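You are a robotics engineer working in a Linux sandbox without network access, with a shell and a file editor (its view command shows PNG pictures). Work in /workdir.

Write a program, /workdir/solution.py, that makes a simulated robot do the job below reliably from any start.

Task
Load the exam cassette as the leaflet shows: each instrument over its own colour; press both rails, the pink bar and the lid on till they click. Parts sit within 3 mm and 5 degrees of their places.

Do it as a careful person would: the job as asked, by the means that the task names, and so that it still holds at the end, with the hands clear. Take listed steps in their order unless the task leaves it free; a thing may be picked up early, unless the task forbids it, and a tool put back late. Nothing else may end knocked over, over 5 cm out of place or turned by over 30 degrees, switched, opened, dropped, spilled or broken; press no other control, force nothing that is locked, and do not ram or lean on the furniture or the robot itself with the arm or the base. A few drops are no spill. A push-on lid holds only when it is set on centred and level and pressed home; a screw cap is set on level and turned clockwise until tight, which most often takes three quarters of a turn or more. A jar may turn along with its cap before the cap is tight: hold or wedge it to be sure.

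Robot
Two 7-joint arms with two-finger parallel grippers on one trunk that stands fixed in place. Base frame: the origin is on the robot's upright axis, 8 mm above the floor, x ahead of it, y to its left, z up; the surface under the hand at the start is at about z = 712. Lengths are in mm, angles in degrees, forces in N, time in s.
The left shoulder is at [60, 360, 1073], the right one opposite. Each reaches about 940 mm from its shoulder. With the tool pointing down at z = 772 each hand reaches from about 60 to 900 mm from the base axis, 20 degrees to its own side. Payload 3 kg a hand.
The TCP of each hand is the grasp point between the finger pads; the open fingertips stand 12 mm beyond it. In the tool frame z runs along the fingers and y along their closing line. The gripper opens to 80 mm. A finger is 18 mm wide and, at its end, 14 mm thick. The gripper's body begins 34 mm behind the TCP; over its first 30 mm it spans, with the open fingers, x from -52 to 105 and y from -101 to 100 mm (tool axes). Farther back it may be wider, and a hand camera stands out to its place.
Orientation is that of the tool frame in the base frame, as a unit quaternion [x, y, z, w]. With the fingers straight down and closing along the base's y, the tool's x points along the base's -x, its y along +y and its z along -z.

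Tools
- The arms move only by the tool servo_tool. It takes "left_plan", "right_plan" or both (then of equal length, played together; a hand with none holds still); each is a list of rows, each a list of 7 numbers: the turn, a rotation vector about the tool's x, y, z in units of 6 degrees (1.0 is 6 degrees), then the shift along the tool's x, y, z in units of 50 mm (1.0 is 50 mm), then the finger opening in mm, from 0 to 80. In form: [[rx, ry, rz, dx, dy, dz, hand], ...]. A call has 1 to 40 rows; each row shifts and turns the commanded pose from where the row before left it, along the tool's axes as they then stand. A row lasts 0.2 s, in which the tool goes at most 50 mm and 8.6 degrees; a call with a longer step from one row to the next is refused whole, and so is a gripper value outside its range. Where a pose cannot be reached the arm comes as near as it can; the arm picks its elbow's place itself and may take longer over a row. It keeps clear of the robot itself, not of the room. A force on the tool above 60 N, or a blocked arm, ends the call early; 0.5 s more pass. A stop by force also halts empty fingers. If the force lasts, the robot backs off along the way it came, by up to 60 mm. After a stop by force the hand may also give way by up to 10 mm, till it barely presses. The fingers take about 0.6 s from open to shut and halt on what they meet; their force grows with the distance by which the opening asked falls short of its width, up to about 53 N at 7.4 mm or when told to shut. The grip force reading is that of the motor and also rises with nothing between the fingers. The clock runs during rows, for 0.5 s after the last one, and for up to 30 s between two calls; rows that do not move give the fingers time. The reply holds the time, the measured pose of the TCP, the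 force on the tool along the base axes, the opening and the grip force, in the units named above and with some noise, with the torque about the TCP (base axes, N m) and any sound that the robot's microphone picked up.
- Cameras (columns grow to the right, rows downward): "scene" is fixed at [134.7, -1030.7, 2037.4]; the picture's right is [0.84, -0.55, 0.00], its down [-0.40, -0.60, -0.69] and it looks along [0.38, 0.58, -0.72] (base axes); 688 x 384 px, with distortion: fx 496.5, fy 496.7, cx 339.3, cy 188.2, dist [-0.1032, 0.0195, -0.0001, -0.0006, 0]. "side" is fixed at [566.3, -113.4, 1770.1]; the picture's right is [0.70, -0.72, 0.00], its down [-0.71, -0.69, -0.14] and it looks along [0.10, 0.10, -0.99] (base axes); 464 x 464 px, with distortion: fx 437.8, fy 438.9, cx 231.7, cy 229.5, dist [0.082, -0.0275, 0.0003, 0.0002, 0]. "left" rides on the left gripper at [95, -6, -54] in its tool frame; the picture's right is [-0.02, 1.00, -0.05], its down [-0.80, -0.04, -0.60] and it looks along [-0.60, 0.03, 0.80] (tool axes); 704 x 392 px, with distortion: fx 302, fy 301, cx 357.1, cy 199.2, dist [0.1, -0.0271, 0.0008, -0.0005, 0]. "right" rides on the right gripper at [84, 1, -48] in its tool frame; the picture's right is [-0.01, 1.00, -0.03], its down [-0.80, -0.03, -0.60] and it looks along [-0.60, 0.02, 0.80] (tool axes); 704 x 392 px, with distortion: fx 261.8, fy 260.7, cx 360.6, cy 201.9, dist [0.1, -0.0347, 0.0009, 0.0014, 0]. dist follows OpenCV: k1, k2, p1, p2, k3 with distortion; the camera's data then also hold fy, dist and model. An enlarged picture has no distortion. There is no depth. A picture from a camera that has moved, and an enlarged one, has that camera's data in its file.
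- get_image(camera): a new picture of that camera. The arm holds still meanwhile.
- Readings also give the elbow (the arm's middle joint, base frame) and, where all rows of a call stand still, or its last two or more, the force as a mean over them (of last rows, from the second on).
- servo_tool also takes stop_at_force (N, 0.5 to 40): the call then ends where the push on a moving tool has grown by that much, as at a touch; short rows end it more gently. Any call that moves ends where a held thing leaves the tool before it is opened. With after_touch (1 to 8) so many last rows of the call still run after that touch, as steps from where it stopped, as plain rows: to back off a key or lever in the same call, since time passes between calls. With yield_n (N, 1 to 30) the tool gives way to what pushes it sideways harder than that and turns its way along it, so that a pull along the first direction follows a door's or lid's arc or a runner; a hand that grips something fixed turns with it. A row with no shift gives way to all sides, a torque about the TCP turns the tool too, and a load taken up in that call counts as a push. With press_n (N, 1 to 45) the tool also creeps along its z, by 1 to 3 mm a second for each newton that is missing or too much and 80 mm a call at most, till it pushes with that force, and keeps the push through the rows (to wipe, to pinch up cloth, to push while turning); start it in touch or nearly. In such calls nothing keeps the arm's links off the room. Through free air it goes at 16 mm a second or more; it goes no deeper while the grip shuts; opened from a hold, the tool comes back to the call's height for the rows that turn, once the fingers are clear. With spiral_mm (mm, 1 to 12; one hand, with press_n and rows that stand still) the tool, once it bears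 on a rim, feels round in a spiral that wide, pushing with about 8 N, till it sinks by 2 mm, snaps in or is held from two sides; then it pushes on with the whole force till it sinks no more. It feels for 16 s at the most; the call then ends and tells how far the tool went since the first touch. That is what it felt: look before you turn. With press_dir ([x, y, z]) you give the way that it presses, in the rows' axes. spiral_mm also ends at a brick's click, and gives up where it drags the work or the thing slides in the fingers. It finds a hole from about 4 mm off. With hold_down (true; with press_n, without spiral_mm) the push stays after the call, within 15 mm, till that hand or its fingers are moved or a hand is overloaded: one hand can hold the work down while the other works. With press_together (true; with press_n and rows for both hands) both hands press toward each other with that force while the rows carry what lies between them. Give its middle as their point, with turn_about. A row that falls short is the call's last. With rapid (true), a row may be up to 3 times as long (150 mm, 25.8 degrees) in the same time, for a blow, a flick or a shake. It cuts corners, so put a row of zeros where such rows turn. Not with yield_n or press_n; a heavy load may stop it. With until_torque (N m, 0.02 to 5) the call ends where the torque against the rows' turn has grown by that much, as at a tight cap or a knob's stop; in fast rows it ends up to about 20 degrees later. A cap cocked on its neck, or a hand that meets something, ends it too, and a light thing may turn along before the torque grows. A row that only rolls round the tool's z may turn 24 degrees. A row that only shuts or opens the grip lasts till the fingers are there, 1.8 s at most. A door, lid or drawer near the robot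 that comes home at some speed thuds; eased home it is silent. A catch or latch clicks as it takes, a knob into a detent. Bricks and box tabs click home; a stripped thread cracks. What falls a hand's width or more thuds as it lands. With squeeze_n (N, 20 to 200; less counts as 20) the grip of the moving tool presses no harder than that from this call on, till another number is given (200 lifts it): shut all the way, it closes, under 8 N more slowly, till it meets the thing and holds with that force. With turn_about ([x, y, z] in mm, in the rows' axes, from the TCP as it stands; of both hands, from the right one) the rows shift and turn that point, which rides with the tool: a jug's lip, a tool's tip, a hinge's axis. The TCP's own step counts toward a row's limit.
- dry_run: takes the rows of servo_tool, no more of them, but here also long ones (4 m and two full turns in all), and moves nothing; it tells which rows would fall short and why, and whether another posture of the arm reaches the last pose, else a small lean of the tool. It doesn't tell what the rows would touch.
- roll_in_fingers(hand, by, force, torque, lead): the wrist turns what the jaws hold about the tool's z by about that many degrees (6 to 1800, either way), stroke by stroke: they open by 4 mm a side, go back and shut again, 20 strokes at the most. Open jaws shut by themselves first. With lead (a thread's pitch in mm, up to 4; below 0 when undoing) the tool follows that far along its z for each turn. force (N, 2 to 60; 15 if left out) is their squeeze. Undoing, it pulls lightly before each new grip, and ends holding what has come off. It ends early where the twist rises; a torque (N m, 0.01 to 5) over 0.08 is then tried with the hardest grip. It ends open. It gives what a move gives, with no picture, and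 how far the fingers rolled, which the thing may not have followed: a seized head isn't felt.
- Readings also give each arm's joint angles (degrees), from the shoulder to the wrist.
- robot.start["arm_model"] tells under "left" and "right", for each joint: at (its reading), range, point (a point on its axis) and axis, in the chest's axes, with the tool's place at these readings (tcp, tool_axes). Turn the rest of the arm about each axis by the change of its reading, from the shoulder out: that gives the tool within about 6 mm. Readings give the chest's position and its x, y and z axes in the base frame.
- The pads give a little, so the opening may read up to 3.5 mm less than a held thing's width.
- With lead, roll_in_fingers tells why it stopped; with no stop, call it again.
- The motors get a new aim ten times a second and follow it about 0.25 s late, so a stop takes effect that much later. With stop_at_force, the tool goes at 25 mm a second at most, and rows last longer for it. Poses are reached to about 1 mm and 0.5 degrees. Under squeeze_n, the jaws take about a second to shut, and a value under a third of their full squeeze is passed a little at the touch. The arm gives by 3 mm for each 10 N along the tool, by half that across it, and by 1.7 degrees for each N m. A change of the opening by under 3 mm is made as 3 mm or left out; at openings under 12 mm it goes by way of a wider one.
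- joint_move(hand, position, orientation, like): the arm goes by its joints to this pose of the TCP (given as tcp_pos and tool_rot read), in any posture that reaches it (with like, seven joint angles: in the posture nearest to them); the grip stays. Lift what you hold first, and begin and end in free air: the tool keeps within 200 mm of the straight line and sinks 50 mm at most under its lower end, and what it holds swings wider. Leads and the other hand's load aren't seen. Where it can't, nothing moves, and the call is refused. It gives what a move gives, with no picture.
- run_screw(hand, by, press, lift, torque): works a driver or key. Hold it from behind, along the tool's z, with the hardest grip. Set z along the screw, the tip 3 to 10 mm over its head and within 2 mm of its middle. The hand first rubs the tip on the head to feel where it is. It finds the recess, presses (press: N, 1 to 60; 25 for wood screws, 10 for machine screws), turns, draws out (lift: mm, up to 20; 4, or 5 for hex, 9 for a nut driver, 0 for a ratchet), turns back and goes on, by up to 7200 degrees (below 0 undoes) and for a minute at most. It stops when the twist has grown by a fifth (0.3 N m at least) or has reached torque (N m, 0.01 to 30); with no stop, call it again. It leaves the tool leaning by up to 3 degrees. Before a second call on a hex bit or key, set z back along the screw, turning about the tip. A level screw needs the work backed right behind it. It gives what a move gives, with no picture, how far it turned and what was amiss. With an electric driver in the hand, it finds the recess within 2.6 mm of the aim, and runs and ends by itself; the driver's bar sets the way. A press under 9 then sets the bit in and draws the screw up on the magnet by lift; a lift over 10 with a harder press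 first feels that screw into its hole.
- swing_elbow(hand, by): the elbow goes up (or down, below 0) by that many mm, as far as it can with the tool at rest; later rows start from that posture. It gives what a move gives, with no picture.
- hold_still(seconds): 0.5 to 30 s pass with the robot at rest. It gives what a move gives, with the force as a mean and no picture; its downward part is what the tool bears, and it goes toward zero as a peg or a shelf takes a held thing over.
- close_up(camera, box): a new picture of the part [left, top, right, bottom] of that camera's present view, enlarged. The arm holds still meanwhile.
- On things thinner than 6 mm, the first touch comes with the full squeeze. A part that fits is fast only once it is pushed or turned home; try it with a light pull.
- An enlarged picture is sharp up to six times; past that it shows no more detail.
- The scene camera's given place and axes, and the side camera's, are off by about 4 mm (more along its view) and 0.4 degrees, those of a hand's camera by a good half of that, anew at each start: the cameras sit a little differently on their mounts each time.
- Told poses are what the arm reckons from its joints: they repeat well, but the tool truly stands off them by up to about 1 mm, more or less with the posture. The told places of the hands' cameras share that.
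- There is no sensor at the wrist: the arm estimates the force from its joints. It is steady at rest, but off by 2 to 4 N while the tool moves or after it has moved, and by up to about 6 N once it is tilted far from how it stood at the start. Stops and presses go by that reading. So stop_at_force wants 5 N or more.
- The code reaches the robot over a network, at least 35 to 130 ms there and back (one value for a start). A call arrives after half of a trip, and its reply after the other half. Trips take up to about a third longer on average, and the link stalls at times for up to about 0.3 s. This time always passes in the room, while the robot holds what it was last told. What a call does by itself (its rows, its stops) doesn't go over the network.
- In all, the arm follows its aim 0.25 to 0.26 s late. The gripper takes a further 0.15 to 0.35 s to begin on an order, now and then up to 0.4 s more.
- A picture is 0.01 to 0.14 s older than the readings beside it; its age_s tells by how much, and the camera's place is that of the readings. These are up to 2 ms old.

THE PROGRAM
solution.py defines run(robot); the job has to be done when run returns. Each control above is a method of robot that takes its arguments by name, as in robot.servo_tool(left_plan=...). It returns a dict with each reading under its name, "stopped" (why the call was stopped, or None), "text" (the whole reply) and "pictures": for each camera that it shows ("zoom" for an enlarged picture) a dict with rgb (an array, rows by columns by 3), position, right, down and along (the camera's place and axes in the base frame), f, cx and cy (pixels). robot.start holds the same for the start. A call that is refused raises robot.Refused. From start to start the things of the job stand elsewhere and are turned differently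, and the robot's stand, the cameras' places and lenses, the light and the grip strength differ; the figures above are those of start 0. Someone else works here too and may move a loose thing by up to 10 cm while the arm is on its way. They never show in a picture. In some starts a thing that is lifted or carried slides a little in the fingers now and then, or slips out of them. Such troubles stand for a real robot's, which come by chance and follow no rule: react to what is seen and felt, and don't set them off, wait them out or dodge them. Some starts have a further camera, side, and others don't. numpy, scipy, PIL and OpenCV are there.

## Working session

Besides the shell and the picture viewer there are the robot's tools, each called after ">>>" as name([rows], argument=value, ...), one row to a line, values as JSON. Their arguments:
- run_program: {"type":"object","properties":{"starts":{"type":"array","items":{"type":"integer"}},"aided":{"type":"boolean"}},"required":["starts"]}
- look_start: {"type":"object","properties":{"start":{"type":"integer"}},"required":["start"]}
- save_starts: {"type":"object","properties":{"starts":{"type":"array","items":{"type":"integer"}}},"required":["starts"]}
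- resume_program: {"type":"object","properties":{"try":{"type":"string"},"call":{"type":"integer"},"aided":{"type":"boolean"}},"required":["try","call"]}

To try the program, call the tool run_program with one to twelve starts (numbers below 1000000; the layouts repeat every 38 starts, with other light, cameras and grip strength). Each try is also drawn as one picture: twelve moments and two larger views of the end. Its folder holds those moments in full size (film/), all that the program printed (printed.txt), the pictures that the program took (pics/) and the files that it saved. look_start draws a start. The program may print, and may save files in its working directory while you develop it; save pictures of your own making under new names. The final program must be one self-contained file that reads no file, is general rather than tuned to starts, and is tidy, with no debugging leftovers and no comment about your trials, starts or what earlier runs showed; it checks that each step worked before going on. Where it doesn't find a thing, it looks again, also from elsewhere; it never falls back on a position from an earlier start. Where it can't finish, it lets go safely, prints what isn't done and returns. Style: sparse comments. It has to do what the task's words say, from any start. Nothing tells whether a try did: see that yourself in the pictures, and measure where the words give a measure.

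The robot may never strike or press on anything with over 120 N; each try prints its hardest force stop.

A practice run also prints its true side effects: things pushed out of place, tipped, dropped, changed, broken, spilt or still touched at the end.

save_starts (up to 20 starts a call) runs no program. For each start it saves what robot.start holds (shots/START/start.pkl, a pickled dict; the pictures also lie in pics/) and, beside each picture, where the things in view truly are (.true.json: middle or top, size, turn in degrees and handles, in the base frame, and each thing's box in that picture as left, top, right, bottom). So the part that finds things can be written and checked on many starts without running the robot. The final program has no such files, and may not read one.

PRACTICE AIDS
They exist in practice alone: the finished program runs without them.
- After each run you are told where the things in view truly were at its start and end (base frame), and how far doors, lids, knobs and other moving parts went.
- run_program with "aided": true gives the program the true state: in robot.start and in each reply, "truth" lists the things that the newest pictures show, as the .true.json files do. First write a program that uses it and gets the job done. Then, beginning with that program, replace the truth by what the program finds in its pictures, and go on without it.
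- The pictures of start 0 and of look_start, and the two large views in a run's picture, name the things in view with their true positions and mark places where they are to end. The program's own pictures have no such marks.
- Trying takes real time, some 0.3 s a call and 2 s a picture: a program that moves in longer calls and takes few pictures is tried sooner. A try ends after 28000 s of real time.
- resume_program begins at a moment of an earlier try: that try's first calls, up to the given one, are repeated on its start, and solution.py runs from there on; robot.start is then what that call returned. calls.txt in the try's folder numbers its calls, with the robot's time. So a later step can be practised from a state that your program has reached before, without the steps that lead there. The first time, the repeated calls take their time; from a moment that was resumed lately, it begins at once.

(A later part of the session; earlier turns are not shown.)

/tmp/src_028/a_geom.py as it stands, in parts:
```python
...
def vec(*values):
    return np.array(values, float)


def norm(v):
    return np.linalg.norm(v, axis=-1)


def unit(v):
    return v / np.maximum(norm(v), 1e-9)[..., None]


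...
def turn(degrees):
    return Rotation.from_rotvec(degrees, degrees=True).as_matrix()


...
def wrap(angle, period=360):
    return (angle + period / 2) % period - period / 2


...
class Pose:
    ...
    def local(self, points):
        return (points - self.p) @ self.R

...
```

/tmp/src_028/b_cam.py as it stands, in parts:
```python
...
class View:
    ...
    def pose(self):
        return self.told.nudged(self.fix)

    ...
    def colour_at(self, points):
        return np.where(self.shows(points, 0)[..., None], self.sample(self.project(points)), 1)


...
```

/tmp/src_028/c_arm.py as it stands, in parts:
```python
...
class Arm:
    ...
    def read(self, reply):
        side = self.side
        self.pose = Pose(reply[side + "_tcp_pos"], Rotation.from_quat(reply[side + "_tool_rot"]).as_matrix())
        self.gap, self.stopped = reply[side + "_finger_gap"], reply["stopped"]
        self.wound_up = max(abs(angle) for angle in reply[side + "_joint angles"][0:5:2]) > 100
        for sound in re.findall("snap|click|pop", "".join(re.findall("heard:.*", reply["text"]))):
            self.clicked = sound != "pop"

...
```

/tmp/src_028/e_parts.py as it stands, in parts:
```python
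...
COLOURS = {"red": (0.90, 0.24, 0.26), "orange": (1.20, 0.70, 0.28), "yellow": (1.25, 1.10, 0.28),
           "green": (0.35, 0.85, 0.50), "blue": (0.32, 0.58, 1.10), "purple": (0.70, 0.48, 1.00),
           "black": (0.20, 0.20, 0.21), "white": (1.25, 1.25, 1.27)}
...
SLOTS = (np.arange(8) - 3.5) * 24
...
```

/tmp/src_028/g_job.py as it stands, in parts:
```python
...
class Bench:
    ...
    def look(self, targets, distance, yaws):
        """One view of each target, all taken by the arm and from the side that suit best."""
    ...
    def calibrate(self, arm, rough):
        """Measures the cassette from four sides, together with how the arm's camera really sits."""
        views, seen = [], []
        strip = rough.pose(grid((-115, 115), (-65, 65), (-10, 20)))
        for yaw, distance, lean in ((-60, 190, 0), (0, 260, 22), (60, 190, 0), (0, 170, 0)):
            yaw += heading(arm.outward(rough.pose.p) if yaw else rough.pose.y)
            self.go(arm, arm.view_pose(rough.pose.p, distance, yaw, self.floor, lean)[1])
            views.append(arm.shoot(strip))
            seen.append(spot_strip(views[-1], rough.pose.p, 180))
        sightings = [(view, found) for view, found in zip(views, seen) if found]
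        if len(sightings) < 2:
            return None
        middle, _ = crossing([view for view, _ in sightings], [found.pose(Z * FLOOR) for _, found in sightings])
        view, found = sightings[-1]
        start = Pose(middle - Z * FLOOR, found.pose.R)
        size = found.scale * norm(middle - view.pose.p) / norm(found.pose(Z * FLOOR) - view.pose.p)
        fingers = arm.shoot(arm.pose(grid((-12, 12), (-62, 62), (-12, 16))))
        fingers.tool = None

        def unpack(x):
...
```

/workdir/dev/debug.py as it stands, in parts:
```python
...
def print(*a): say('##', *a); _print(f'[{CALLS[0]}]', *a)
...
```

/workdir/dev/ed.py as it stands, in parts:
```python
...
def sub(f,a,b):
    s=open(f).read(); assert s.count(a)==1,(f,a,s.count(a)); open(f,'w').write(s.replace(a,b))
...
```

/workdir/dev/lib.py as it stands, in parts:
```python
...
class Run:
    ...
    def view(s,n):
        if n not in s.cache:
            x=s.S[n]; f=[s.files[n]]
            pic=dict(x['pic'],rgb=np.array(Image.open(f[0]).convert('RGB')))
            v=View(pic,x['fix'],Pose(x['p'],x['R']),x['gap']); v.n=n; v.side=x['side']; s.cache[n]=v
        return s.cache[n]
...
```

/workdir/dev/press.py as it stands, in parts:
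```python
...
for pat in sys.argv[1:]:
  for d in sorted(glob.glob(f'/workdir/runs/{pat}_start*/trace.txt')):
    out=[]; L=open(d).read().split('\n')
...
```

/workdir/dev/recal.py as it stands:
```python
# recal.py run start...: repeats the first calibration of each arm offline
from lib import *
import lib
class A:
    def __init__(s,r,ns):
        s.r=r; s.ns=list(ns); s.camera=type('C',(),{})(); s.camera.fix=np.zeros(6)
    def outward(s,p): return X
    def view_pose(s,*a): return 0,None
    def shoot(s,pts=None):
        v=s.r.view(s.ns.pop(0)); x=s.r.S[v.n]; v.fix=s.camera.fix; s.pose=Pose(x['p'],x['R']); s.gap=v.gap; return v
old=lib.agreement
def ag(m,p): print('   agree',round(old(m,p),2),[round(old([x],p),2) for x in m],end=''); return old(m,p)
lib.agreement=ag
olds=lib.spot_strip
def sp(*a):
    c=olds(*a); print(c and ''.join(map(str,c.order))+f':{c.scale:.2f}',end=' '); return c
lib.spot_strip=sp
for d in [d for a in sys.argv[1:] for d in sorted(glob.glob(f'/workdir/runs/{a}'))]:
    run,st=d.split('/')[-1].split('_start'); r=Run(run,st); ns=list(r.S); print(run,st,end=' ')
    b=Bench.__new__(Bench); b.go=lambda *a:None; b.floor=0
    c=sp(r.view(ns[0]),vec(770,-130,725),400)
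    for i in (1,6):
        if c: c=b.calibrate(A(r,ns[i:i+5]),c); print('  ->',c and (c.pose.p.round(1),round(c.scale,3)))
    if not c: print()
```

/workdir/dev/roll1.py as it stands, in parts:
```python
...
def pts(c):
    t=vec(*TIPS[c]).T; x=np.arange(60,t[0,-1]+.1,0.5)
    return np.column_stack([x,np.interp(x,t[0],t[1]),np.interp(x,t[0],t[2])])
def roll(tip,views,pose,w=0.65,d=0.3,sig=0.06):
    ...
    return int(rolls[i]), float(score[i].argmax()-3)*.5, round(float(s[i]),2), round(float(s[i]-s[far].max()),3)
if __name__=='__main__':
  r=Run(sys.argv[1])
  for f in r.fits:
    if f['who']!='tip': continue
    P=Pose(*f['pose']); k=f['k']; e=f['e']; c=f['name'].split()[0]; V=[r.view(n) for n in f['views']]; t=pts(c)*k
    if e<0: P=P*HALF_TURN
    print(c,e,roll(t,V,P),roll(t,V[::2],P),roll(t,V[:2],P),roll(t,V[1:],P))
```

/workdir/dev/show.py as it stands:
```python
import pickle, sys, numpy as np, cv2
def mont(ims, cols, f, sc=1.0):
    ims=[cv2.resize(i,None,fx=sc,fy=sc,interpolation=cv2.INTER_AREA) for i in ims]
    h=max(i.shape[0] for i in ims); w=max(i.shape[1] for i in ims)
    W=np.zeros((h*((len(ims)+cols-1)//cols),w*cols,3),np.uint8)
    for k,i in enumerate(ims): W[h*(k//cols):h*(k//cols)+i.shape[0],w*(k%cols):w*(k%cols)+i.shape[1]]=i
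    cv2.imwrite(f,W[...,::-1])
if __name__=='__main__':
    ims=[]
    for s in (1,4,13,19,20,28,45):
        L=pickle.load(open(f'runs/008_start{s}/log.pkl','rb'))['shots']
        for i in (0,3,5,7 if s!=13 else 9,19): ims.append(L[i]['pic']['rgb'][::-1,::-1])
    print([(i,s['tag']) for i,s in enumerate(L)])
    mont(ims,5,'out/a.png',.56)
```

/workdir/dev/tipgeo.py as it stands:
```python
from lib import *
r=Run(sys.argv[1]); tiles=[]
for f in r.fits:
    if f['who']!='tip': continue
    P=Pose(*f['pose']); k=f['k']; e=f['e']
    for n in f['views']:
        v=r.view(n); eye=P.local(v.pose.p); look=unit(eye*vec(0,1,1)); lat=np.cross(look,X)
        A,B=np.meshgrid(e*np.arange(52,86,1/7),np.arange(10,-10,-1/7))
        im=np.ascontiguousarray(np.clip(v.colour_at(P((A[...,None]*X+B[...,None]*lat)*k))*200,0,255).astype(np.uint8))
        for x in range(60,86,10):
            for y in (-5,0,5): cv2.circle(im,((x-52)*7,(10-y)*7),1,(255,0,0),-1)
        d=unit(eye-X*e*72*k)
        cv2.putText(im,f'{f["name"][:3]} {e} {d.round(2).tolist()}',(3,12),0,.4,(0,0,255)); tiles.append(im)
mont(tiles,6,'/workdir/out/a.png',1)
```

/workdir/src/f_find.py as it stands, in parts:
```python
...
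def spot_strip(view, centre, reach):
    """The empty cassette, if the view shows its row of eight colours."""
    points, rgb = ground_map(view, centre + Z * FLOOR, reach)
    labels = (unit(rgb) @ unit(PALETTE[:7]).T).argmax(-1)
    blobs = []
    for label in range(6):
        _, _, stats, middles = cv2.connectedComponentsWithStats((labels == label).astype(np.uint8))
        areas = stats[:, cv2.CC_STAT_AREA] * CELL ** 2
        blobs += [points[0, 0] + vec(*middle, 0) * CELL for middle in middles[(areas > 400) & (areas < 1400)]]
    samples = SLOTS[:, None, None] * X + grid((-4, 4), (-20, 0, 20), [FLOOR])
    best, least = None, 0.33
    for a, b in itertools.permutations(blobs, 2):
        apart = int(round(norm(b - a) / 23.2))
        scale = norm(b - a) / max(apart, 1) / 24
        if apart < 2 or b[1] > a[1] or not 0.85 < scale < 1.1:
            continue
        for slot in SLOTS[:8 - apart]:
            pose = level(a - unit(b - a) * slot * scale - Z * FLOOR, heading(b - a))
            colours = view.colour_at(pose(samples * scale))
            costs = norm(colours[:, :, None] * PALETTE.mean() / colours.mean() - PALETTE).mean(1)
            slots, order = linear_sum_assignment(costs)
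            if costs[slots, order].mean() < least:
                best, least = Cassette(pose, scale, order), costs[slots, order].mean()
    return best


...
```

View /workdir/out/a.png

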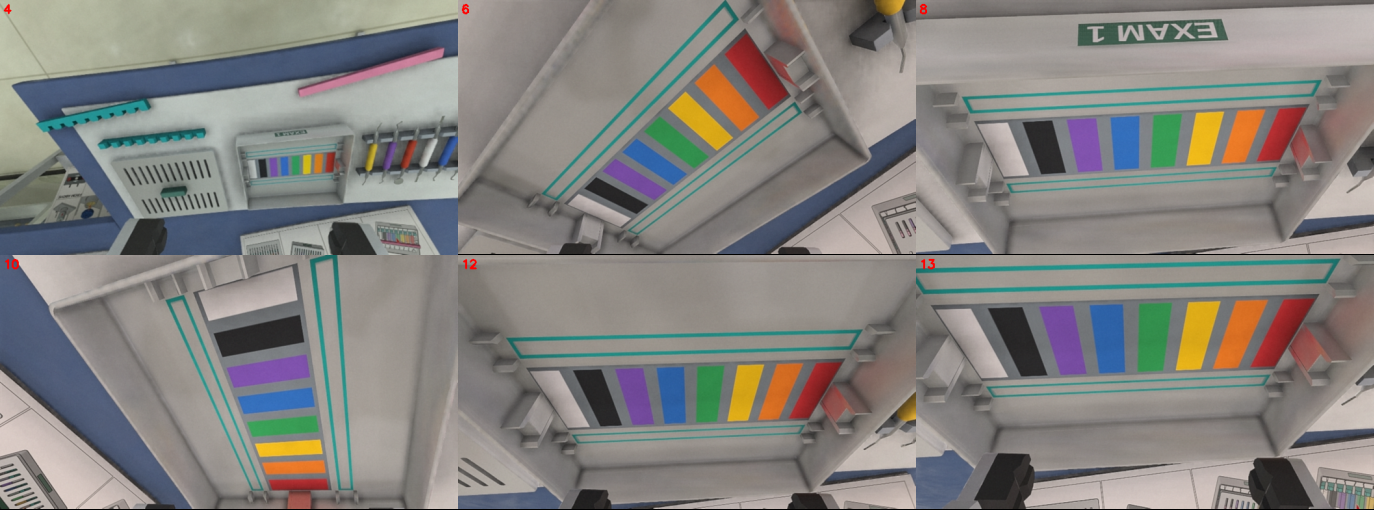

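```bash
cd /workdir/dev; export OMP_NUM_THREADS=1; cat ed.py; python3 - <<'E'
from ed import *
sub(F,'''middles[(areas > 400) & (areas < 1400)]]''','''middles[(areas > 350) & (areas < 1700)]]''')
sub(F,'''    for a, b in itertools.permutations(blobs, 2):
        apart = int(round(norm(b - a) / 23.2))
        scale = norm(b - a) / max(apart, 1) / 24
        if apart < 2 or b[1] > a[1] or not 0.85 < scale < 1.1:
            continue
''','''    for (a, b), apart in itertools.product(itertools.permutations(blobs, 2), range(2, 8)):
        scale = norm(b - a) / (SLOTS[apart] - SLOTS[0])
        if b[1] > a[1] or not 0.75 < scale < 1.3:
            continue
''')
sub(J,'''        sightings = [(view, found) for view, found in zip(views, seen) if found]
        if len(sightings) < 2:
''','''        orders = [tuple(found.order) for found in seen if found]
        sightings = [(view, found) for view, found in zip(views, seen)
                     if found and tuple(found.order) == max(orders, key=orders.count)]
        if len(sightings) < 2:
''')
E
time python3 recal.py '033_*' '030_*' '028_*' | sed 's/np.float64//g; s/01234567//g; s/[()]//g; s/array//' | cut -c1-130
```

```text
P='/workdir/src/e_parts.py'; J='/workdir/src/g_job.py'; A='/workdir/src/c_arm.py'; F='/workdir/src/d_fit.py'; S='/workdir/src/f_find.py'; G='/workdir/src/a_geom.py'; C='/workdir/src/b_cam.py'; D='/workdir/dev/debug.py'
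def sub(f,a,b):
    s=open(f).read(); assert s.count(a)==1,(f,a,s.count(a)); open(f,'w').write(s.replace(a,b))
def between(f,a,b,new):
    s=open(f).read(); assert s.count(a)==1,(f,a,s.count(a)); i=s.index(a); j=s.index(b,i+1) if b else len(s); open(f,'w').write(s[:i]+new+s[j:])
033 139 :0.98 :1.02 :1.00 :1.02 :1.02    agree 0.99 [0.97, 0.98, 1.0, 0.98]  -> [808. , -88.7, 728. ], 0.97
70123456:0.96 :0.97 :0.97 :0.97    agree 0.97 [0.99, 0.98, 0.99, 0.92]  -> [807.3, -89.4, 727.3], 0.97
033 140 :0.94 :0.96 :0.96 :0.96 :0.97    agree 0.98 [0.95, 1.0, 0.99, 1.0]  -> [783.8,  76. , 731.5], 0.93
:0.90 :0.93 :0.93 :0.93    agree 0.99 [0.99, 0.98, 1.0, 1.0]  -> [783.7,  75.7, 732.2], 0.927
033 143 :0.98 :0.97 :0.97 :0.96 :0.96    agree 0.98 [0.97, 0.98, 0.99, 0.97]  -> [ 760.1, -266. ,  721. ], 0.992
:0.99 :0.99 :0.98 :0.99    agree 0.95 [0.99, 0.97, 0.89, 0.96]  -> [ 760.3, -266.2,  720.7], 0.993
033 144 :0.94 :0.94 :0.95 :0.94 :0.95    agree 1.0 [1.0, 1.0, 1.0, 0.98]  -> [ 762.1, -134.8,  730.5], 0.93
:0.93 :0.93 :0.92 :0.92    agree 0.97 [0.98, 0.98, 0.96, 0.95]  -> [ 761.6, -134.9,  729.8], 0.93
033 145 :1.03 :1.10 :1.09 :1.10 01273456:0.95    agree 0.33 [0.33, 0.34, 0.29, 0.34]  -> None

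030 123 :0.95 :0.94 :0.94 :0.94 :0.94    agree 0.99 [0.99, 1.0, 1.0, 0.98]  -> [781.8, -74.6, 719.7], 0.969
70123456:0.96 :0.96 :0.96 :0.97    agree 0.95 [0.99, 0.94, 1.0, 0.89]  -> [781.7, -74.9, 719.3], 0.972
030 124 :0.96 :1.01 :1.00 :1.00 :1.02    agree 0.99 [0.97, 1.0, 0.99, 0.99]  -> [818.7, -32.3, 730. ], 0.952
:0.96 :0.97 :0.97 :0.98    agree 0.98 [0.98, 0.98, 0.99, 0.97]  -> [819.4, -32.1, 730. ], 0.955
030 126 :1.00 :1.00 :1.00 :1.00 :1.00    agree 0.98 [0.97, 0.96, 1.0, 0.98]  -> [ 794.1, -124.3,  734. ], 0.987
:0.96 :0.98 :0.98 :0.96    agree 0.93 [0.98, 0.9, 0.96, 0.89]  -> [ 794. , -126.2,  734. ], 0.989
030 128 :0.98 :1.04 :1.03 :1.04 :1.07    agree 0.96 [0.97, 0.97, 0.98, 0.92]  -> [825.5,  15.3, 737. ], 0.958
:0.93 :0.95 :0.94 :0.94    agree 0.97 [0.98, 0.98, 0.99, 0.95]  -> [825.1,  15.5, 736.4], 0.957
030 131 :0.93 :0.94 :0.95 :0.94 :0.95    agree 0.98 [0.97, 1.0, 0.99, 0.97]  -> [836.5, -52.2, 725.2], 0.933
:0.91 :0.92 :0.91 :0.91    agree 0.98 [0.98, 0.98, 1.0, 0.97]  -> [836.6, -52.4, 724.6], 0.937
030 132 :0.97 :0.95 :0.95 :0.95 :0.94    agree 0.99 [0.97, 0.99, 0.99, 0.99]  -> [ 819.7, -114.4,  722. ], 0.985
:1.00 :1.00 :1.00 :1.01    agree 0.97 [0.99, 1.0, 0.92, 0.97]  -> [ 820.7, -114.2,  722. ], 0.989
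030 135 :0.94 :0.95 :0.95 :0.95 :0.96    agree 0.96 [0.97, 0.9, 0.99, 0.98]  -> [814. , -49.1, 728.4], 0.933
:0.96 :0.95 :0.95 :0.95    agree 0.97 [0.98, 1.0, 0.97, 0.94]  -> [814.4, -49.6, 728.3], 0.937
030 136 :0.97 :0.98 :0.98 :0.98 :0.98    agree 0.98 [0.97, 0.99, 0.99, 0.98]  -> [812.1, -82.1, 725.8], 0.97
:0.96 :0.97 :0.98 :0.98    agree 0.98 [0.99, 0.98, 1.0, 0.95]  -> [812. , -82.2, 726.4], 0.97
030 138 :0.97 :0.98 :0.99 :0.98 :0.99    agree 0.95 [0.91, 0.98, 1.0, 0.93]  -> [793.6,  -0.3, 726.8], 0.963
:0.94 :0.96 :0.96 :0.96    agree 0.96 [0.98, 0.91, 1.0, 0.97]  -> [795.3,   0.2, 726.9], 0.965
028 38 :0.95 :0.92 :0.93 :0.91 :0.91    agree 0.96 [0.96, 0.9, 0.99, 0.98]  -> [831.6, -22.3, 720.4], 0.965
:0.97 :0.98 :0.99 :0.99    agree 0.94 [0.98, 0.97, 0.83, 0.96]  -> [832. , -22.7, 719.2], 0.969
028 39 :0.95 :0.96 :0.97 :0.96 :0.96    agree 0.96 [0.88, 0.98, 0.99, 1.0]  -> [ 793.5, -172.5,  730.7], 0.942
:0.93 :0.94 :0.93 :0.94    agree 0.97 [0.99, 0.98, 0.92, 0.97]  -> [ 793.8, -172. ,  730.7], 0.944
028 66 :0.98 :0.96 :0.96 :0.96 :0.95    agree 0.97 [0.9, 0.98, 1.0, 0.98]  -> [801.3,  87.6, 719.7], 1.001
:1.04 :1.03 :1.04 :1.05    agree 0.98 [0.97, 0.97, 1.0, 0.98]  -> [800.6,  88.7, 719.4], 0.998
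028 79 :0.95 :0.94 :0.93 :0.92 :0.93    agree 0.94 [0.97, 0.83, 0.97, 0.98]  -> [ 805.8, -146.6,  722.6], 0.956
:0.95 :0.96 :0.97 :0.96    agree 0.98 [0.99, 0.98, 0.99, 0.97]  -> [ 804.8, -147.3,  722.6], 0.958
028 80 :0.93 :0.92 :0.93 :0.92 :0.91    agree 0.98 [0.97, 0.95, 1.0, 0.99]  -> [767.3, -90.5, 723.7], 0.937
:0.91 :0.93 :0.92 :0.92    agree 0.98 [0.98, 0.98, 0.99, 0.97]  -> [767.5, -90.8, 723.5], 0.938
028 81 :0.99 :1.00 :1.01 :0.99 :1.01    agree 0.96 [0.97, 0.92, 0.98, 0.95]  -> [815.9, -84.7, 727.5], 0.984
70123456:0.98 :0.99 :0.98 :0.99    agree 0.98 [0.98, 0.98, 0.99, 0.96]  -> [816.5, -86. , 727.8], 0.986
028 82 :0.95 :0.95 :0.95 :0.95 :0.96    agree 0.98 [0.97, 0.99, 1.0, 0.97]  -> [823.6, -17.3, 728.4], 0.94
:0.92 :0.93 :0.93 :0.93    agree 0.98 [0.98, 0.98, 0.99, 0.96]  -> [824.1, -17.6, 728.3], 0.943
028 83 :0.96 :0.93 :0.93 :0.93 :0.93    agree 1.0 [0.99, 1.0, 1.0, 1.0]  -> [800.6,  96.1, 718.4], 0.983
:0.99 :0.99 :0.99 :1.00    agree 0.98 [0.97, 0.98, 1.0, 0.98]  -> [802.4,  96.9, 719.5], 0.985Traceback (most recent call last):
  File "<stdin>", line 2, in <module>
  File "/workdir/dev/ed.py", line 3, in sub
    s=open(f).read(); assert s.count(a)==1,(f,a,s.count(a)); open(f,'w').write(s.replace(a,b))
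                             ^^^^^^^^^^^^^
AssertionError: ('/workdir/src/d_fit.py', 'middles[(areas > 400) & (areas < 1400)]]', 0)

real	0m19.272s
user	0m18.745s
sys	0m0.709s
```

```bash
cd /workdir/dev; export OMP_NUM_THREADS=1; python3 - <<'E'
from ed import *
sub(S,'''middles[(areas > 400) & (areas < 1400)]]''','''middles[(areas > 350) & (areas < 1700)]]''')
sub(S,'''    for a, b in itertools.permutations(blobs, 2):
        apart = int(round(norm(b - a) / 23.2))
        scale = norm(b - a) / max(apart, 1) / 24
        if apart < 2 or b[1] > a[1] or not 0.85 < scale < 1.1:
            continue
''','''    for (a, b), apart in itertools.product(itertools.permutations(blobs, 2), range(2, 8)):
        scale = norm(b - a) / (SLOTS[apart] - SLOTS[0])
        if b[1] > a[1] or not 0.75 < scale < 1.3:
            continue
''')
sub(J,'''        sightings = [(view, found) for view, found in zip(views, seen) if found]
        if len(sightings) < 2:
''','''        orders = [tuple(found.order) for found in seen[::-1] if found]
        sightings = [(view, found) for view, found in zip(views, seen)
                     if found and tuple(found.order) == max(orders, key=orders.count)]
        if len(sightings) < 2:
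''')
E
time python3 recal.py '033_*' '030_*' '028_*' '027_*' '025_*' | sed 's/np.float64//g; s/01234567//g; s/[()]//g; s/array//' | cut -c1-130 > /tmp/o.txt; grep -A1 '033 145' /tmp/o.txt; grep -c agree /tmp/o.txt; grep 'None\|[0-9]\{8\}\|agree 0.[0-8]' /tmp/o.txt; python3 tipgeo.py 033_start139; python3 roll1.py 033_start139
```

```text
033 145 :1.03 :1.10 :1.09 :1.10 :1.14    agree 0.98 [0.96, 1.0, 0.99, 0.99]  -> [812. , -30.2, 738.2], 0.982
:0.99 :1.00 :1.00 :1.00    agree 0.91 [0.73, 0.97, 0.96, 0.99]  -> [811.8, -30.5, 739.1], 0.976
72
70123456:0.96 :0.97 :0.97 :0.97    agree 0.97 [0.99, 0.98, 1.0, 0.92]  -> [807.2, -89.4, 727.5], 0.969
70123456:0.96 :0.96 :0.96 :0.97    agree 0.96 [0.99, 0.95, 1.0, 0.89]  -> [781.6, -74.9, 719.4], 0.971
70123456:0.98 :0.99 :0.98 :0.99    agree 0.98 [0.98, 0.98, 0.99, 0.96]  -> [816.4, -85.9, 727.9], 0.985
027 66 :0.98 :0.96 :0.96 :0.96 :0.95    agree 0.87 [0.79, 0.86, 0.98, 0.85]  -> [801.2,  87.7, 720.1], 0.997
70123456:0.99 :0.99 :0.99 :1.00    agree 0.97 [0.96, 0.97, 0.98, 0.97]  -> [800.9, -33.2, 723.7], 0.991
70123456:0.95 :0.95 :0.96 :0.96    agree 0.83 [0.7, 0.86, 0.93, 0.85]  -> [787. , -72.1, 735.4], 0.947
025 66 :0.98 :0.96 :0.96 :0.96 :0.95    agree 0.84 [0.73, 0.86, 0.95, 0.81]  -> [801.1,  87.7, 720.7], 0.992
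real	0m31.744s
user	0m30.961s
sys	0m1.081s
Traceback (most recent call last):
  File "/workdir/dev/tipgeo.py", line 2, in <module>
    r=Run(sys.argv[1]); tiles=[]
  File "/workdir/dev/lib.py", line 47, in __init__
    s.dir=glob.glob(f'/workdir/runs/{run}_start{st if st is not None else "*"}')[0]
          ~~~~~~~~~~~~~~~~~~~~~~~~~~~~~~~~~~~~~~~~~~~~~~~~~~~~~~~~~~~~~~~~~~~~~~^^^
IndexError: list index out of range
Traceback (most recent call last):
  File "/workdir/dev/roll1.py", line 31, in <module>
    r=Run(sys.argv[1])
  File "/workdir/dev/lib.py", line 47, in __init__
    s.dir=glob.glob(f'/workdir/runs/{run}_start{st if st is not None else "*"}')[0]
          ~~~~~~~~~~~~~~~~~~~~~~~~~~~~~~~~~~~~~~~~~~~~~~~~~~~~~~~~~~~~~~~~~~~~~~^^^
IndexError: list index out of range
```

```bash
cd /workdir/dev; export OMP_NUM_THREADS=1; sed -i 's/Run(sys.argv\[1\])/Run(*sys.argv[1:3])/' tipgeo.py; python3 - <<'E'
s=open('roll1.py').read(); s=s[:s.index("if __name__")]+'''if __name__=='__main__':
  tiles=[]
  for d in sorted(glob.glob(f'/workdir/runs/{sys.argv[1]}')):
    r=Run(*d.split('/')[-1].split('_start')); out=[]; a=[];b=[]
    for f in sorted([f for f in r.fits if f['who']=='tip'],key=lambda f:list(COLOURS).index(f['name'].split()[0])):
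        P=Pose(*f['pose']); k=f['k']; c=f['name'].split()[0]; V=[r.view(n) for n in f['views']]; t=pts(c)*k
        x=roll(t,V,P); out.append(f'{c[:3]} {x[0]:4d} {x[1]:4.1f} {x[2]:.2f} {x[3]:.2f}')
        for v,row in zip(V,(a,b)):
            eye=P.local(v.pose.p); look=unit(eye*vec(0,1,1)); lat=np.cross(look,X)
            A,B=np.meshgrid(np.arange(57,85,1/7),np.arange(7,-7,-1/7))
            im=np.ascontiguousarray(np.clip(v.colour_at(P((A[...,None]*X+B[...,None]*lat)*k))*200,0,255).astype(np.uint8))
            cv2.putText(im,f'{np.degrees(np.arcsin(look[1])):.0f} r{x[0]}',(3,12),0,.4,(0,0,255)); row.append(im)
    tiles+=a+b; print(' | '.join(out))
  mont(tiles,8,'/workdir/out/a.png',1)
'''
open('roll1.py','w').write(s)
E
python3 roll1.py '033_*'
```

```text
red -176 -0.5 0.35 0.14 | ora  -16  1.5 0.42 0.06 | yel   -8 -0.5 0.41 0.03 | gre    0  1.0 0.40 0.02 | blu  -28 -0.5 0.42 0.01 | pur   -8  1.0 0.39 0.05 | bla   -8  1.0 0.43 0.02 | whi  -48  1.0 0.54 0.01
red -176  1.5 0.42 0.17 | ora  -16  1.5 0.41 0.03 | yel    0  0.5 0.44 0.04 | gre   20  1.5 0.43 0.03 | blu   16  1.5 0.39 0.01 | pur  -12  1.5 0.37 0.04 | bla  -24  1.0 0.43 0.02 | whi   -4  1.5 0.52 0.01
red  -84  1.5 0.36 0.15 | ora  -44  1.5 0.36 0.02 | yel    0  1.5 0.48 0.05 | gre    8  1.0 0.44 0.06 | blu  -12 -0.5 0.43 0.05 | pur  -28  1.5 0.33 0.01 | bla  -32  0.5 0.46 0.00 | whi -180  1.5 0.49 0.03
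red -176 -0.5 0.38 0.16 | ora  -12  1.0 0.43 0.06 | yel   -4  1.0 0.41 0.03 | gre   -4  1.0 0.39 0.04 | blu    0  0.0 0.39 0.02 | pur  -40  1.5 0.35 0.01 | bla    8  1.0 0.39 0.02 | whi -180  0.0 0.60 0.07
```

View /workdir/out/a.png

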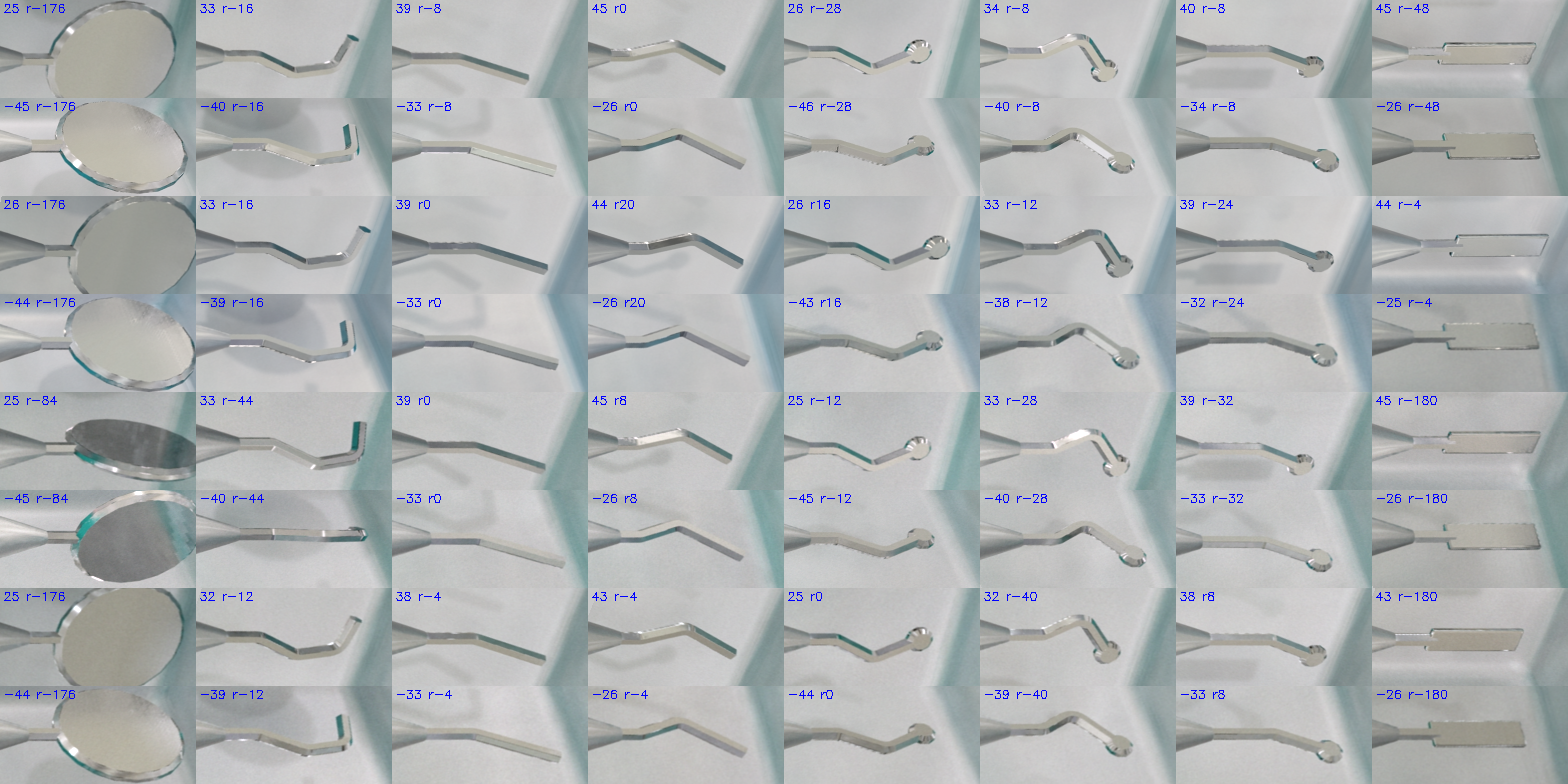

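```bash
cd /workdir/dev; export OMP_NUM_THREADS=1; cat > roll2.py <<'E'
from lib import *
def loop(x, y, r): return [(x - r * np.cos(a), y + r * np.sin(a)) for a in np.linspace(0, 2 * np.pi, 17)]
TIPS = {"red": loop(74.2, 0, 8.6), "orange": [(65.3, 0), (71.5, -2.8), (77.3, -1.7), (78.3, 2.6)], "yellow": [(67, 0), (78.5, -3.5)],
        "green": [(64.5, 0), (69, 1.6), (77.6, -3)], "blue": [(64.5, 0), (70.3, -2.7), *loop(76.2, 0, 1.2)],
        "purple": [(65, 0), (70, 2.5), (75.5,-2.8), *loop(75.5, -2.8, 1.2)], "black": [(68.7, 0), *loop(75.8, -3, 1.2)],
        "white": [(65.8, 0), (65.8, 1.7), (78, 1.7), (78, -1.7), (65.8, -1.7)]}
def edge_map(view,sig=0.05,close=1.2,per=6):
    return None
def scores(tip,views,pose,rolls,sig=0.05,close=9,th=9,dbg=None,cache={}):
    score=0
    for view in views:
        eye=pose.local(view.pose.p); toward=unit(eye*vec(0,1,1)); aside=np.cross(toward,X)
        key=(id(view),sig,close)
        if key not in cache:
            xs,ys=np.arange(58,87,1/8),np.arange(-12,12,1/8)
            tile=view.colour_at(pose(xs[:,None]*X+ys[:,None,None]*aside)).astype(np.float32)
            g=np.tanh(norm(cv2.GaussianBlur(tile,(0,0),1)-cv2.GaussianBlur(tile,(0,0),2.2))/sig)
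            cache[key]=cv2.morphologyEx(g,cv2.MORPH_CLOSE,cv2.getStructuringElement(cv2.MORPH_ELLIPSE,(close,close)))
        g=cache[key]; s=[]
        for r in rolls:
            p=tip@turn(X*r).T; ray=p-eye; p=p-ray*((p@toward)/(ray@toward))[:,None]
            m=np.zeros((g.shape[0]-32,g.shape[1]-40),np.uint8)
            cv2.polylines(m,[np.round(np.column_stack([p[:,0]-60.5,p@aside+10])*8*16).astype(np.int32)],False,255,th,cv2.LINE_AA,4)
            s.append(cv2.matchTemplate(g,m.astype(np.float32),cv2.TM_CCOEFF_NORMED).max(0))
        score=score+np.array(s)/len(views)
        if dbg is not None: dbg.append(np.repeat((g[24:-24]*255).astype(np.uint8)[...,None],3,2))
    return score.max(1)
def pts(t): return np.insert(vec((58,0),*t),2,0,axis=1)
def data(pat):
  D=[]
  for d in sorted(glob.glob(f'/workdir/runs/{pat}')):
    r=Run(*d.split('/')[-1].split('_start'))
    for f in sorted([f for f in r.fits if f['who']=='tip'],key=lambda f:list(COLOURS).index(f['name'].split()[0])):
        D.append((f['name'].split()[0],[r.view(n) for n in f['views']],Pose(*f['pose']),f['k']))
  return D
if __name__=='__main__':
  D=data(sys.argv[1])
  for sig in (0.02,0.04):
    tiles=[];out=[]; rolls=np.arange(-180,180,15)
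    for c,V,P,k in D:
        dbg=[]; s=scores(pts(TIPS[c])*k,V,P,rolls,sig,dbg=dbg); i=s.argmax(); far=abs(wrap(rolls-rolls[i],180 if c in('red','white') else 360))>40
        out.append(f'{c[:3]} {rolls[i]:4d} {s[i]:.2f} {s[i]-s[far].max():.2f}'); tiles.append(np.vstack(dbg))
    for i in range(0,len(out),8): print(' | '.join(out[i:i+8]))
    if sig==0.02: mont(tiles[8:24],8,'/workdir/out/a.png',.7)
E
python3 roll2.py '033_*'
```

```text
red    0 0.64 0.38 | ora    0 0.59 0.06 | yel  -15 0.62 0.04 | gre    0 0.62 0.04 | blu   15 0.63 0.03 | pur    0 0.60 0.09 | bla  -15 0.60 0.04 | whi -180 0.60 0.04
red -180 0.68 0.51 | ora    0 0.56 0.04 | yel  -15 0.56 0.03 | gre    0 0.57 0.05 | blu   15 0.62 0.02 | pur    0 0.59 0.06 | bla  -15 0.59 0.03 | whi -180 0.58 0.02
red   90 0.66 0.38 | ora  -30 0.63 0.03 | yel    0 0.65 0.08 | gre    0 0.64 0.07 | blu    0 0.67 0.04 | pur    0 0.63 0.11 | bla  -15 0.64 0.07 | whi -180 0.64 0.05
red -180 0.73 0.45 | ora    0 0.63 0.05 | yel    0 0.60 0.05 | gre    0 0.61 0.06 | blu    0 0.63 0.02 | pur    0 0.63 0.08 | bla    0 0.63 0.03 | whi -180 0.63 0.03
red -180 0.64 0.36 | ora    0 0.67 0.10 | yel  -15 0.74 0.07 | gre    0 0.74 0.09 | blu    0 0.70 0.05 | pur    0 0.69 0.12 | bla  -15 0.69 0.06 | whi -180 0.66 0.04
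red -180 0.72 0.51 | ora    0 0.67 0.07 | yel    0 0.68 0.08 | gre    0 0.69 0.07 | blu   15 0.71 0.03 | pur    0 0.70 0.08 | bla  -15 0.70 0.05 | whi -180 0.63 0.00
red  -90 0.72 0.44 | ora  -30 0.71 0.06 | yel    0 0.78 0.11 | gre    0 0.77 0.09 | blu    0 0.77 0.07 | pur    0 0.74 0.14 | bla    0 0.75 0.09 | whi -180 0.71 0.05
red -180 0.75 0.44 | ora    0 0.75 0.07 | yel    0 0.73 0.09 | gre    0 0.74 0.09 | blu   15 0.73 0.03 | pur    0 0.73 0.09 | bla    0 0.73 0.05 | whi -180 0.70 0.04
```

View /workdir/out/a.png

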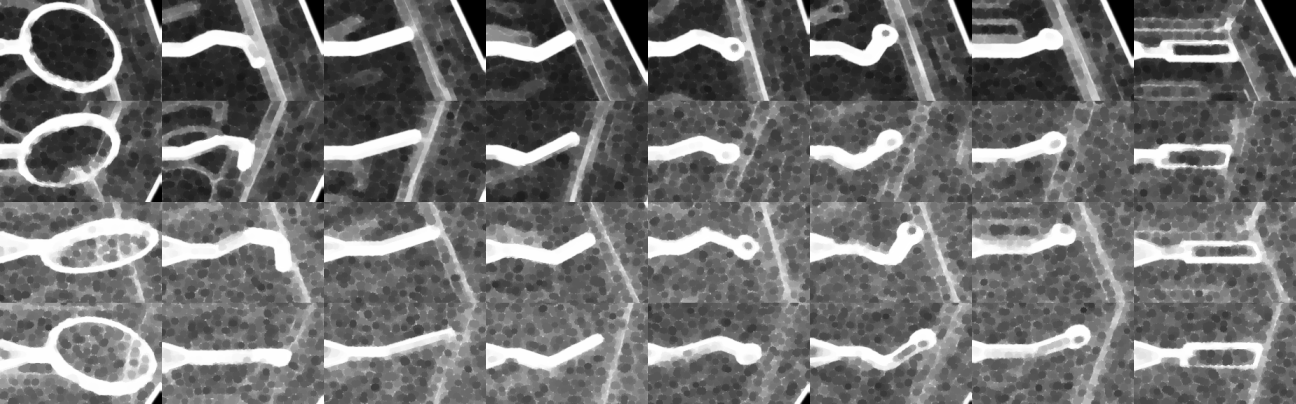

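```bash
cd /workdir/dev; export OMP_NUM_THREADS=1; cat > roll3.py <<'E'
from roll2 import *
from scipy.optimize import minimize
D=data('033_*')
M={'red':([74.2,8.6],lambda v:loop(v[0],0,v[1])),
 'orange':([65.3,71.5,-2.8,77.3,-1.7,78.3,2.6],lambda v:[(v[0],0),v[1:3],v[3:5],v[5:7]]),
 'yellow':([67,78.5,-3.5],lambda v:[(v[0],0),v[1:3]]),
 'green':([64.5,69,1.6,77.6,-3],lambda v:[(v[0],0),v[1:3],v[3:5]]),
 'blue':([64.5,70.3,-2.7,76.2,0,1.2],lambda v:[(v[0],0),v[1:3],v[3:5],*loop(*v[3:6])]),
 'purple':([65,70,2.5,75.5,-2.8,1.2],lambda v:[(v[0],0),v[1:3],v[3:5],*loop(*v[3:6])]),
 'black':([68.7,75.8,-3,1.2],lambda v:[(v[0],0),v[1:3],*loop(*v[1:4])]),
 'white':([65.8,78,1.7],lambda v:[(v[0],0),(v[0],v[2]),(v[1],v[2]),(v[1],-v[2]),(v[0],-v[2]),(v[0],0)])}
rolls=np.arange(-180,180,5)
for c,(v0,mk) in M.items():
    d=[x for x in D if x[0]==c]; use=[x for i,x in enumerate(d) if not(i==2 and c in('red','orange'))]
    f=lambda v,th:-np.mean([scores(pts(mk(v))*k,V,P,[0],0.05,th=th)[0] for _,V,P,k in use])
    th=min(range(7,18),key=lambda t:f(vec(*v0),t))
    v=minimize(f,v0,args=(th,),method='Nelder-Mead',options=dict(initial_simplex=np.vstack([v0,v0+np.eye(len(v0))*.4]),maxfev=250)).x
    out=[]
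    for _,V,P,k in d:
        s=scores(pts(mk(v))*k,V,P,rolls,0.05,th=th); i=s.argmax(); far=abs(wrap(rolls-rolls[i],180 if c in('red','white') else 360))>40
        out.append(f'{rolls[i]:4d} {s[i]:.2f} {s[i]-s[far].max():.2f}')
    print(c,th,v.round(1),' | '.join(out))
E
time python3 roll3.py
```

```text
red 13 [76.   8.8] -180 0.70 0.38 | -180 0.78 0.52 |  -90 0.77 0.43 | -180 0.78 0.42
orange 17 [69.1 74.8 -3.  80.9 -1.6 81.4  3. ]    0 0.81 0.11 |    0 0.84 0.13 |  -40 0.87 0.17 |    0 0.89 0.17
yellow 17 [69.4 80.2 -3.8]   -5 0.92 0.15 |    0 0.88 0.14 |   -5 0.87 0.13 |    0 0.93 0.15
green 17 [63.3 70.2  1.9 77.8 -2.7]  -10 0.88 0.11 |    5 0.83 0.12 |    0 0.92 0.14 |    0 0.91 0.15
blue 17 [64.7 71.4 -3.1 77.3 -0.3  1.1]    0 0.86 0.09 |    0 0.87 0.06 |    0 0.88 0.08 |    0 0.92 0.09
purple 17 [68.4 73.4  2.6 78.1 -3.   1.1]    0 0.85 0.16 |    0 0.87 0.14 |    0 0.82 0.14 |    0 0.91 0.16
black 17 [71.6 78.8 -3.   1.1]    0 0.89 0.13 |    5 0.85 0.08 |    0 0.82 0.11 |    0 0.91 0.13
white 10 [66.4 79.4  2. ]  175 0.73 0.09 |    0 0.68 0.03 | -180 0.76 0.08 |    0 0.75 0.09
real	0m21.434s
user	0m21.305s
sys	0m0.120s
```

```bash
cd /workdir/dev; export OMP_NUM_THREADS=1; python3 - <<'E'
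s=open('roll2.py').read()
s=s.replace("            s.append(cv2.matchTemplate","            m=cv2.morphologyEx(m,cv2.MORPH_CLOSE,np.ones((close,1)))\n            s.append(cv2.matchTemplate").replace("cv2.getStructuringElement(cv2.MORPH_ELLIPSE,(close,close))","np.ones((close,1))").replace("close=9,th=9","close=int(__import__('os').environ.get('CL',9)),th=9")
open('roll2.py','w').write(s)
s=open('roll3.py').read()
s=s.replace("for _,V,P,k in use])","for _,V,P,k in use])+0.002*np.mean((v-vec(*v0))[vec(*v0)>50])**2").replace("th=min(range(7,18),key=lambda t:f(vec(*v0),t))","best=min(range(7,24),key=lambda t:f(vec(*v0),t)); th=17").replace("print(c,th,","print(c,best,")
open('roll3.py','w').write(s)
E
CL=31 python3 roll3.py > /tmp/a.txt & CL=13 python3 roll3.py; wait; cat /tmp/a.txt
```

```text
red 13 [75.8  8.7] -180 0.69 0.38 |    0 0.73 0.46 |  -90 0.79 0.42 | -180 0.73 0.38
orange 18 [68.  73.6 -2.9 79.8 -1.8 80.3  3. ]    0 0.80 0.11 |   -5 0.82 0.11 |  -40 0.88 0.17 |    0 0.88 0.15
yellow 18 [68.1 78.8 -3.8]   -5 0.91 0.16 |    0 0.87 0.14 |    0 0.87 0.12 |    0 0.92 0.14
green 17 [61.9 71.1  2.2 78.5 -2.3]  -10 0.87 0.10 |    0 0.84 0.11 |    0 0.90 0.12 |    0 0.90 0.13
blue 17 [64.7 71.  -2.9 76.9 -0.2  1.1]    0 0.87 0.09 |    0 0.88 0.06 |    0 0.88 0.07 |    0 0.92 0.09
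purple 17 [65.2 70.7  2.6 75.2 -3.   1.1]    0 0.83 0.16 |    0 0.85 0.15 |   -5 0.82 0.14 |    0 0.91 0.18
black 17 [70.1 77.3 -3.   1.1]    0 0.90 0.13 |    0 0.84 0.08 |    0 0.83 0.13 |    0 0.92 0.12
white 8 [67.4 80.2  1.2]    0 0.69 0.04 | -175 0.61 0.04 |    0 0.68 0.02 |    0 0.67 0.08
red 14 [75.6  8.7] -180 0.67 0.39 | -180 0.71 0.45 |   90 0.78 0.40 |    0 0.72 0.38
orange 18 [68.1 73.4 -2.8 79.8 -1.9 80.5  3. ]    0 0.80 0.11 |    0 0.82 0.12 |  -40 0.88 0.16 |    0 0.88 0.15
yellow 18 [68.3 79.1 -3.8]   -5 0.91 0.16 |    0 0.87 0.13 |    0 0.85 0.11 |    0 0.91 0.14
green 17 [62.9 70.2  1.9 77.7 -2.6]  -10 0.87 0.10 |    5 0.82 0.12 |    0 0.91 0.13 |    0 0.89 0.13
blue 17 [64.6 70.8 -2.9 76.8 -0.2  1.1]    0 0.87 0.08 |    0 0.88 0.06 |    0 0.87 0.07 |    0 0.93 0.08
purple 17 [65.2 70.7  2.6 75.2 -3.   1.1]    0 0.82 0.16 |    0 0.85 0.15 |   -5 0.82 0.14 |    0 0.91 0.19
black 17 [70.1 77.4 -3.   1.1]    0 0.90 0.13 |    5 0.84 0.07 |    0 0.82 0.12 |    0 0.91 0.12
white 10 [66.2 78.6  1.1]    0 0.87 0.03 | -175 0.83 0.02 |    0 0.86 0.03 | -180 0.91 0.05
```

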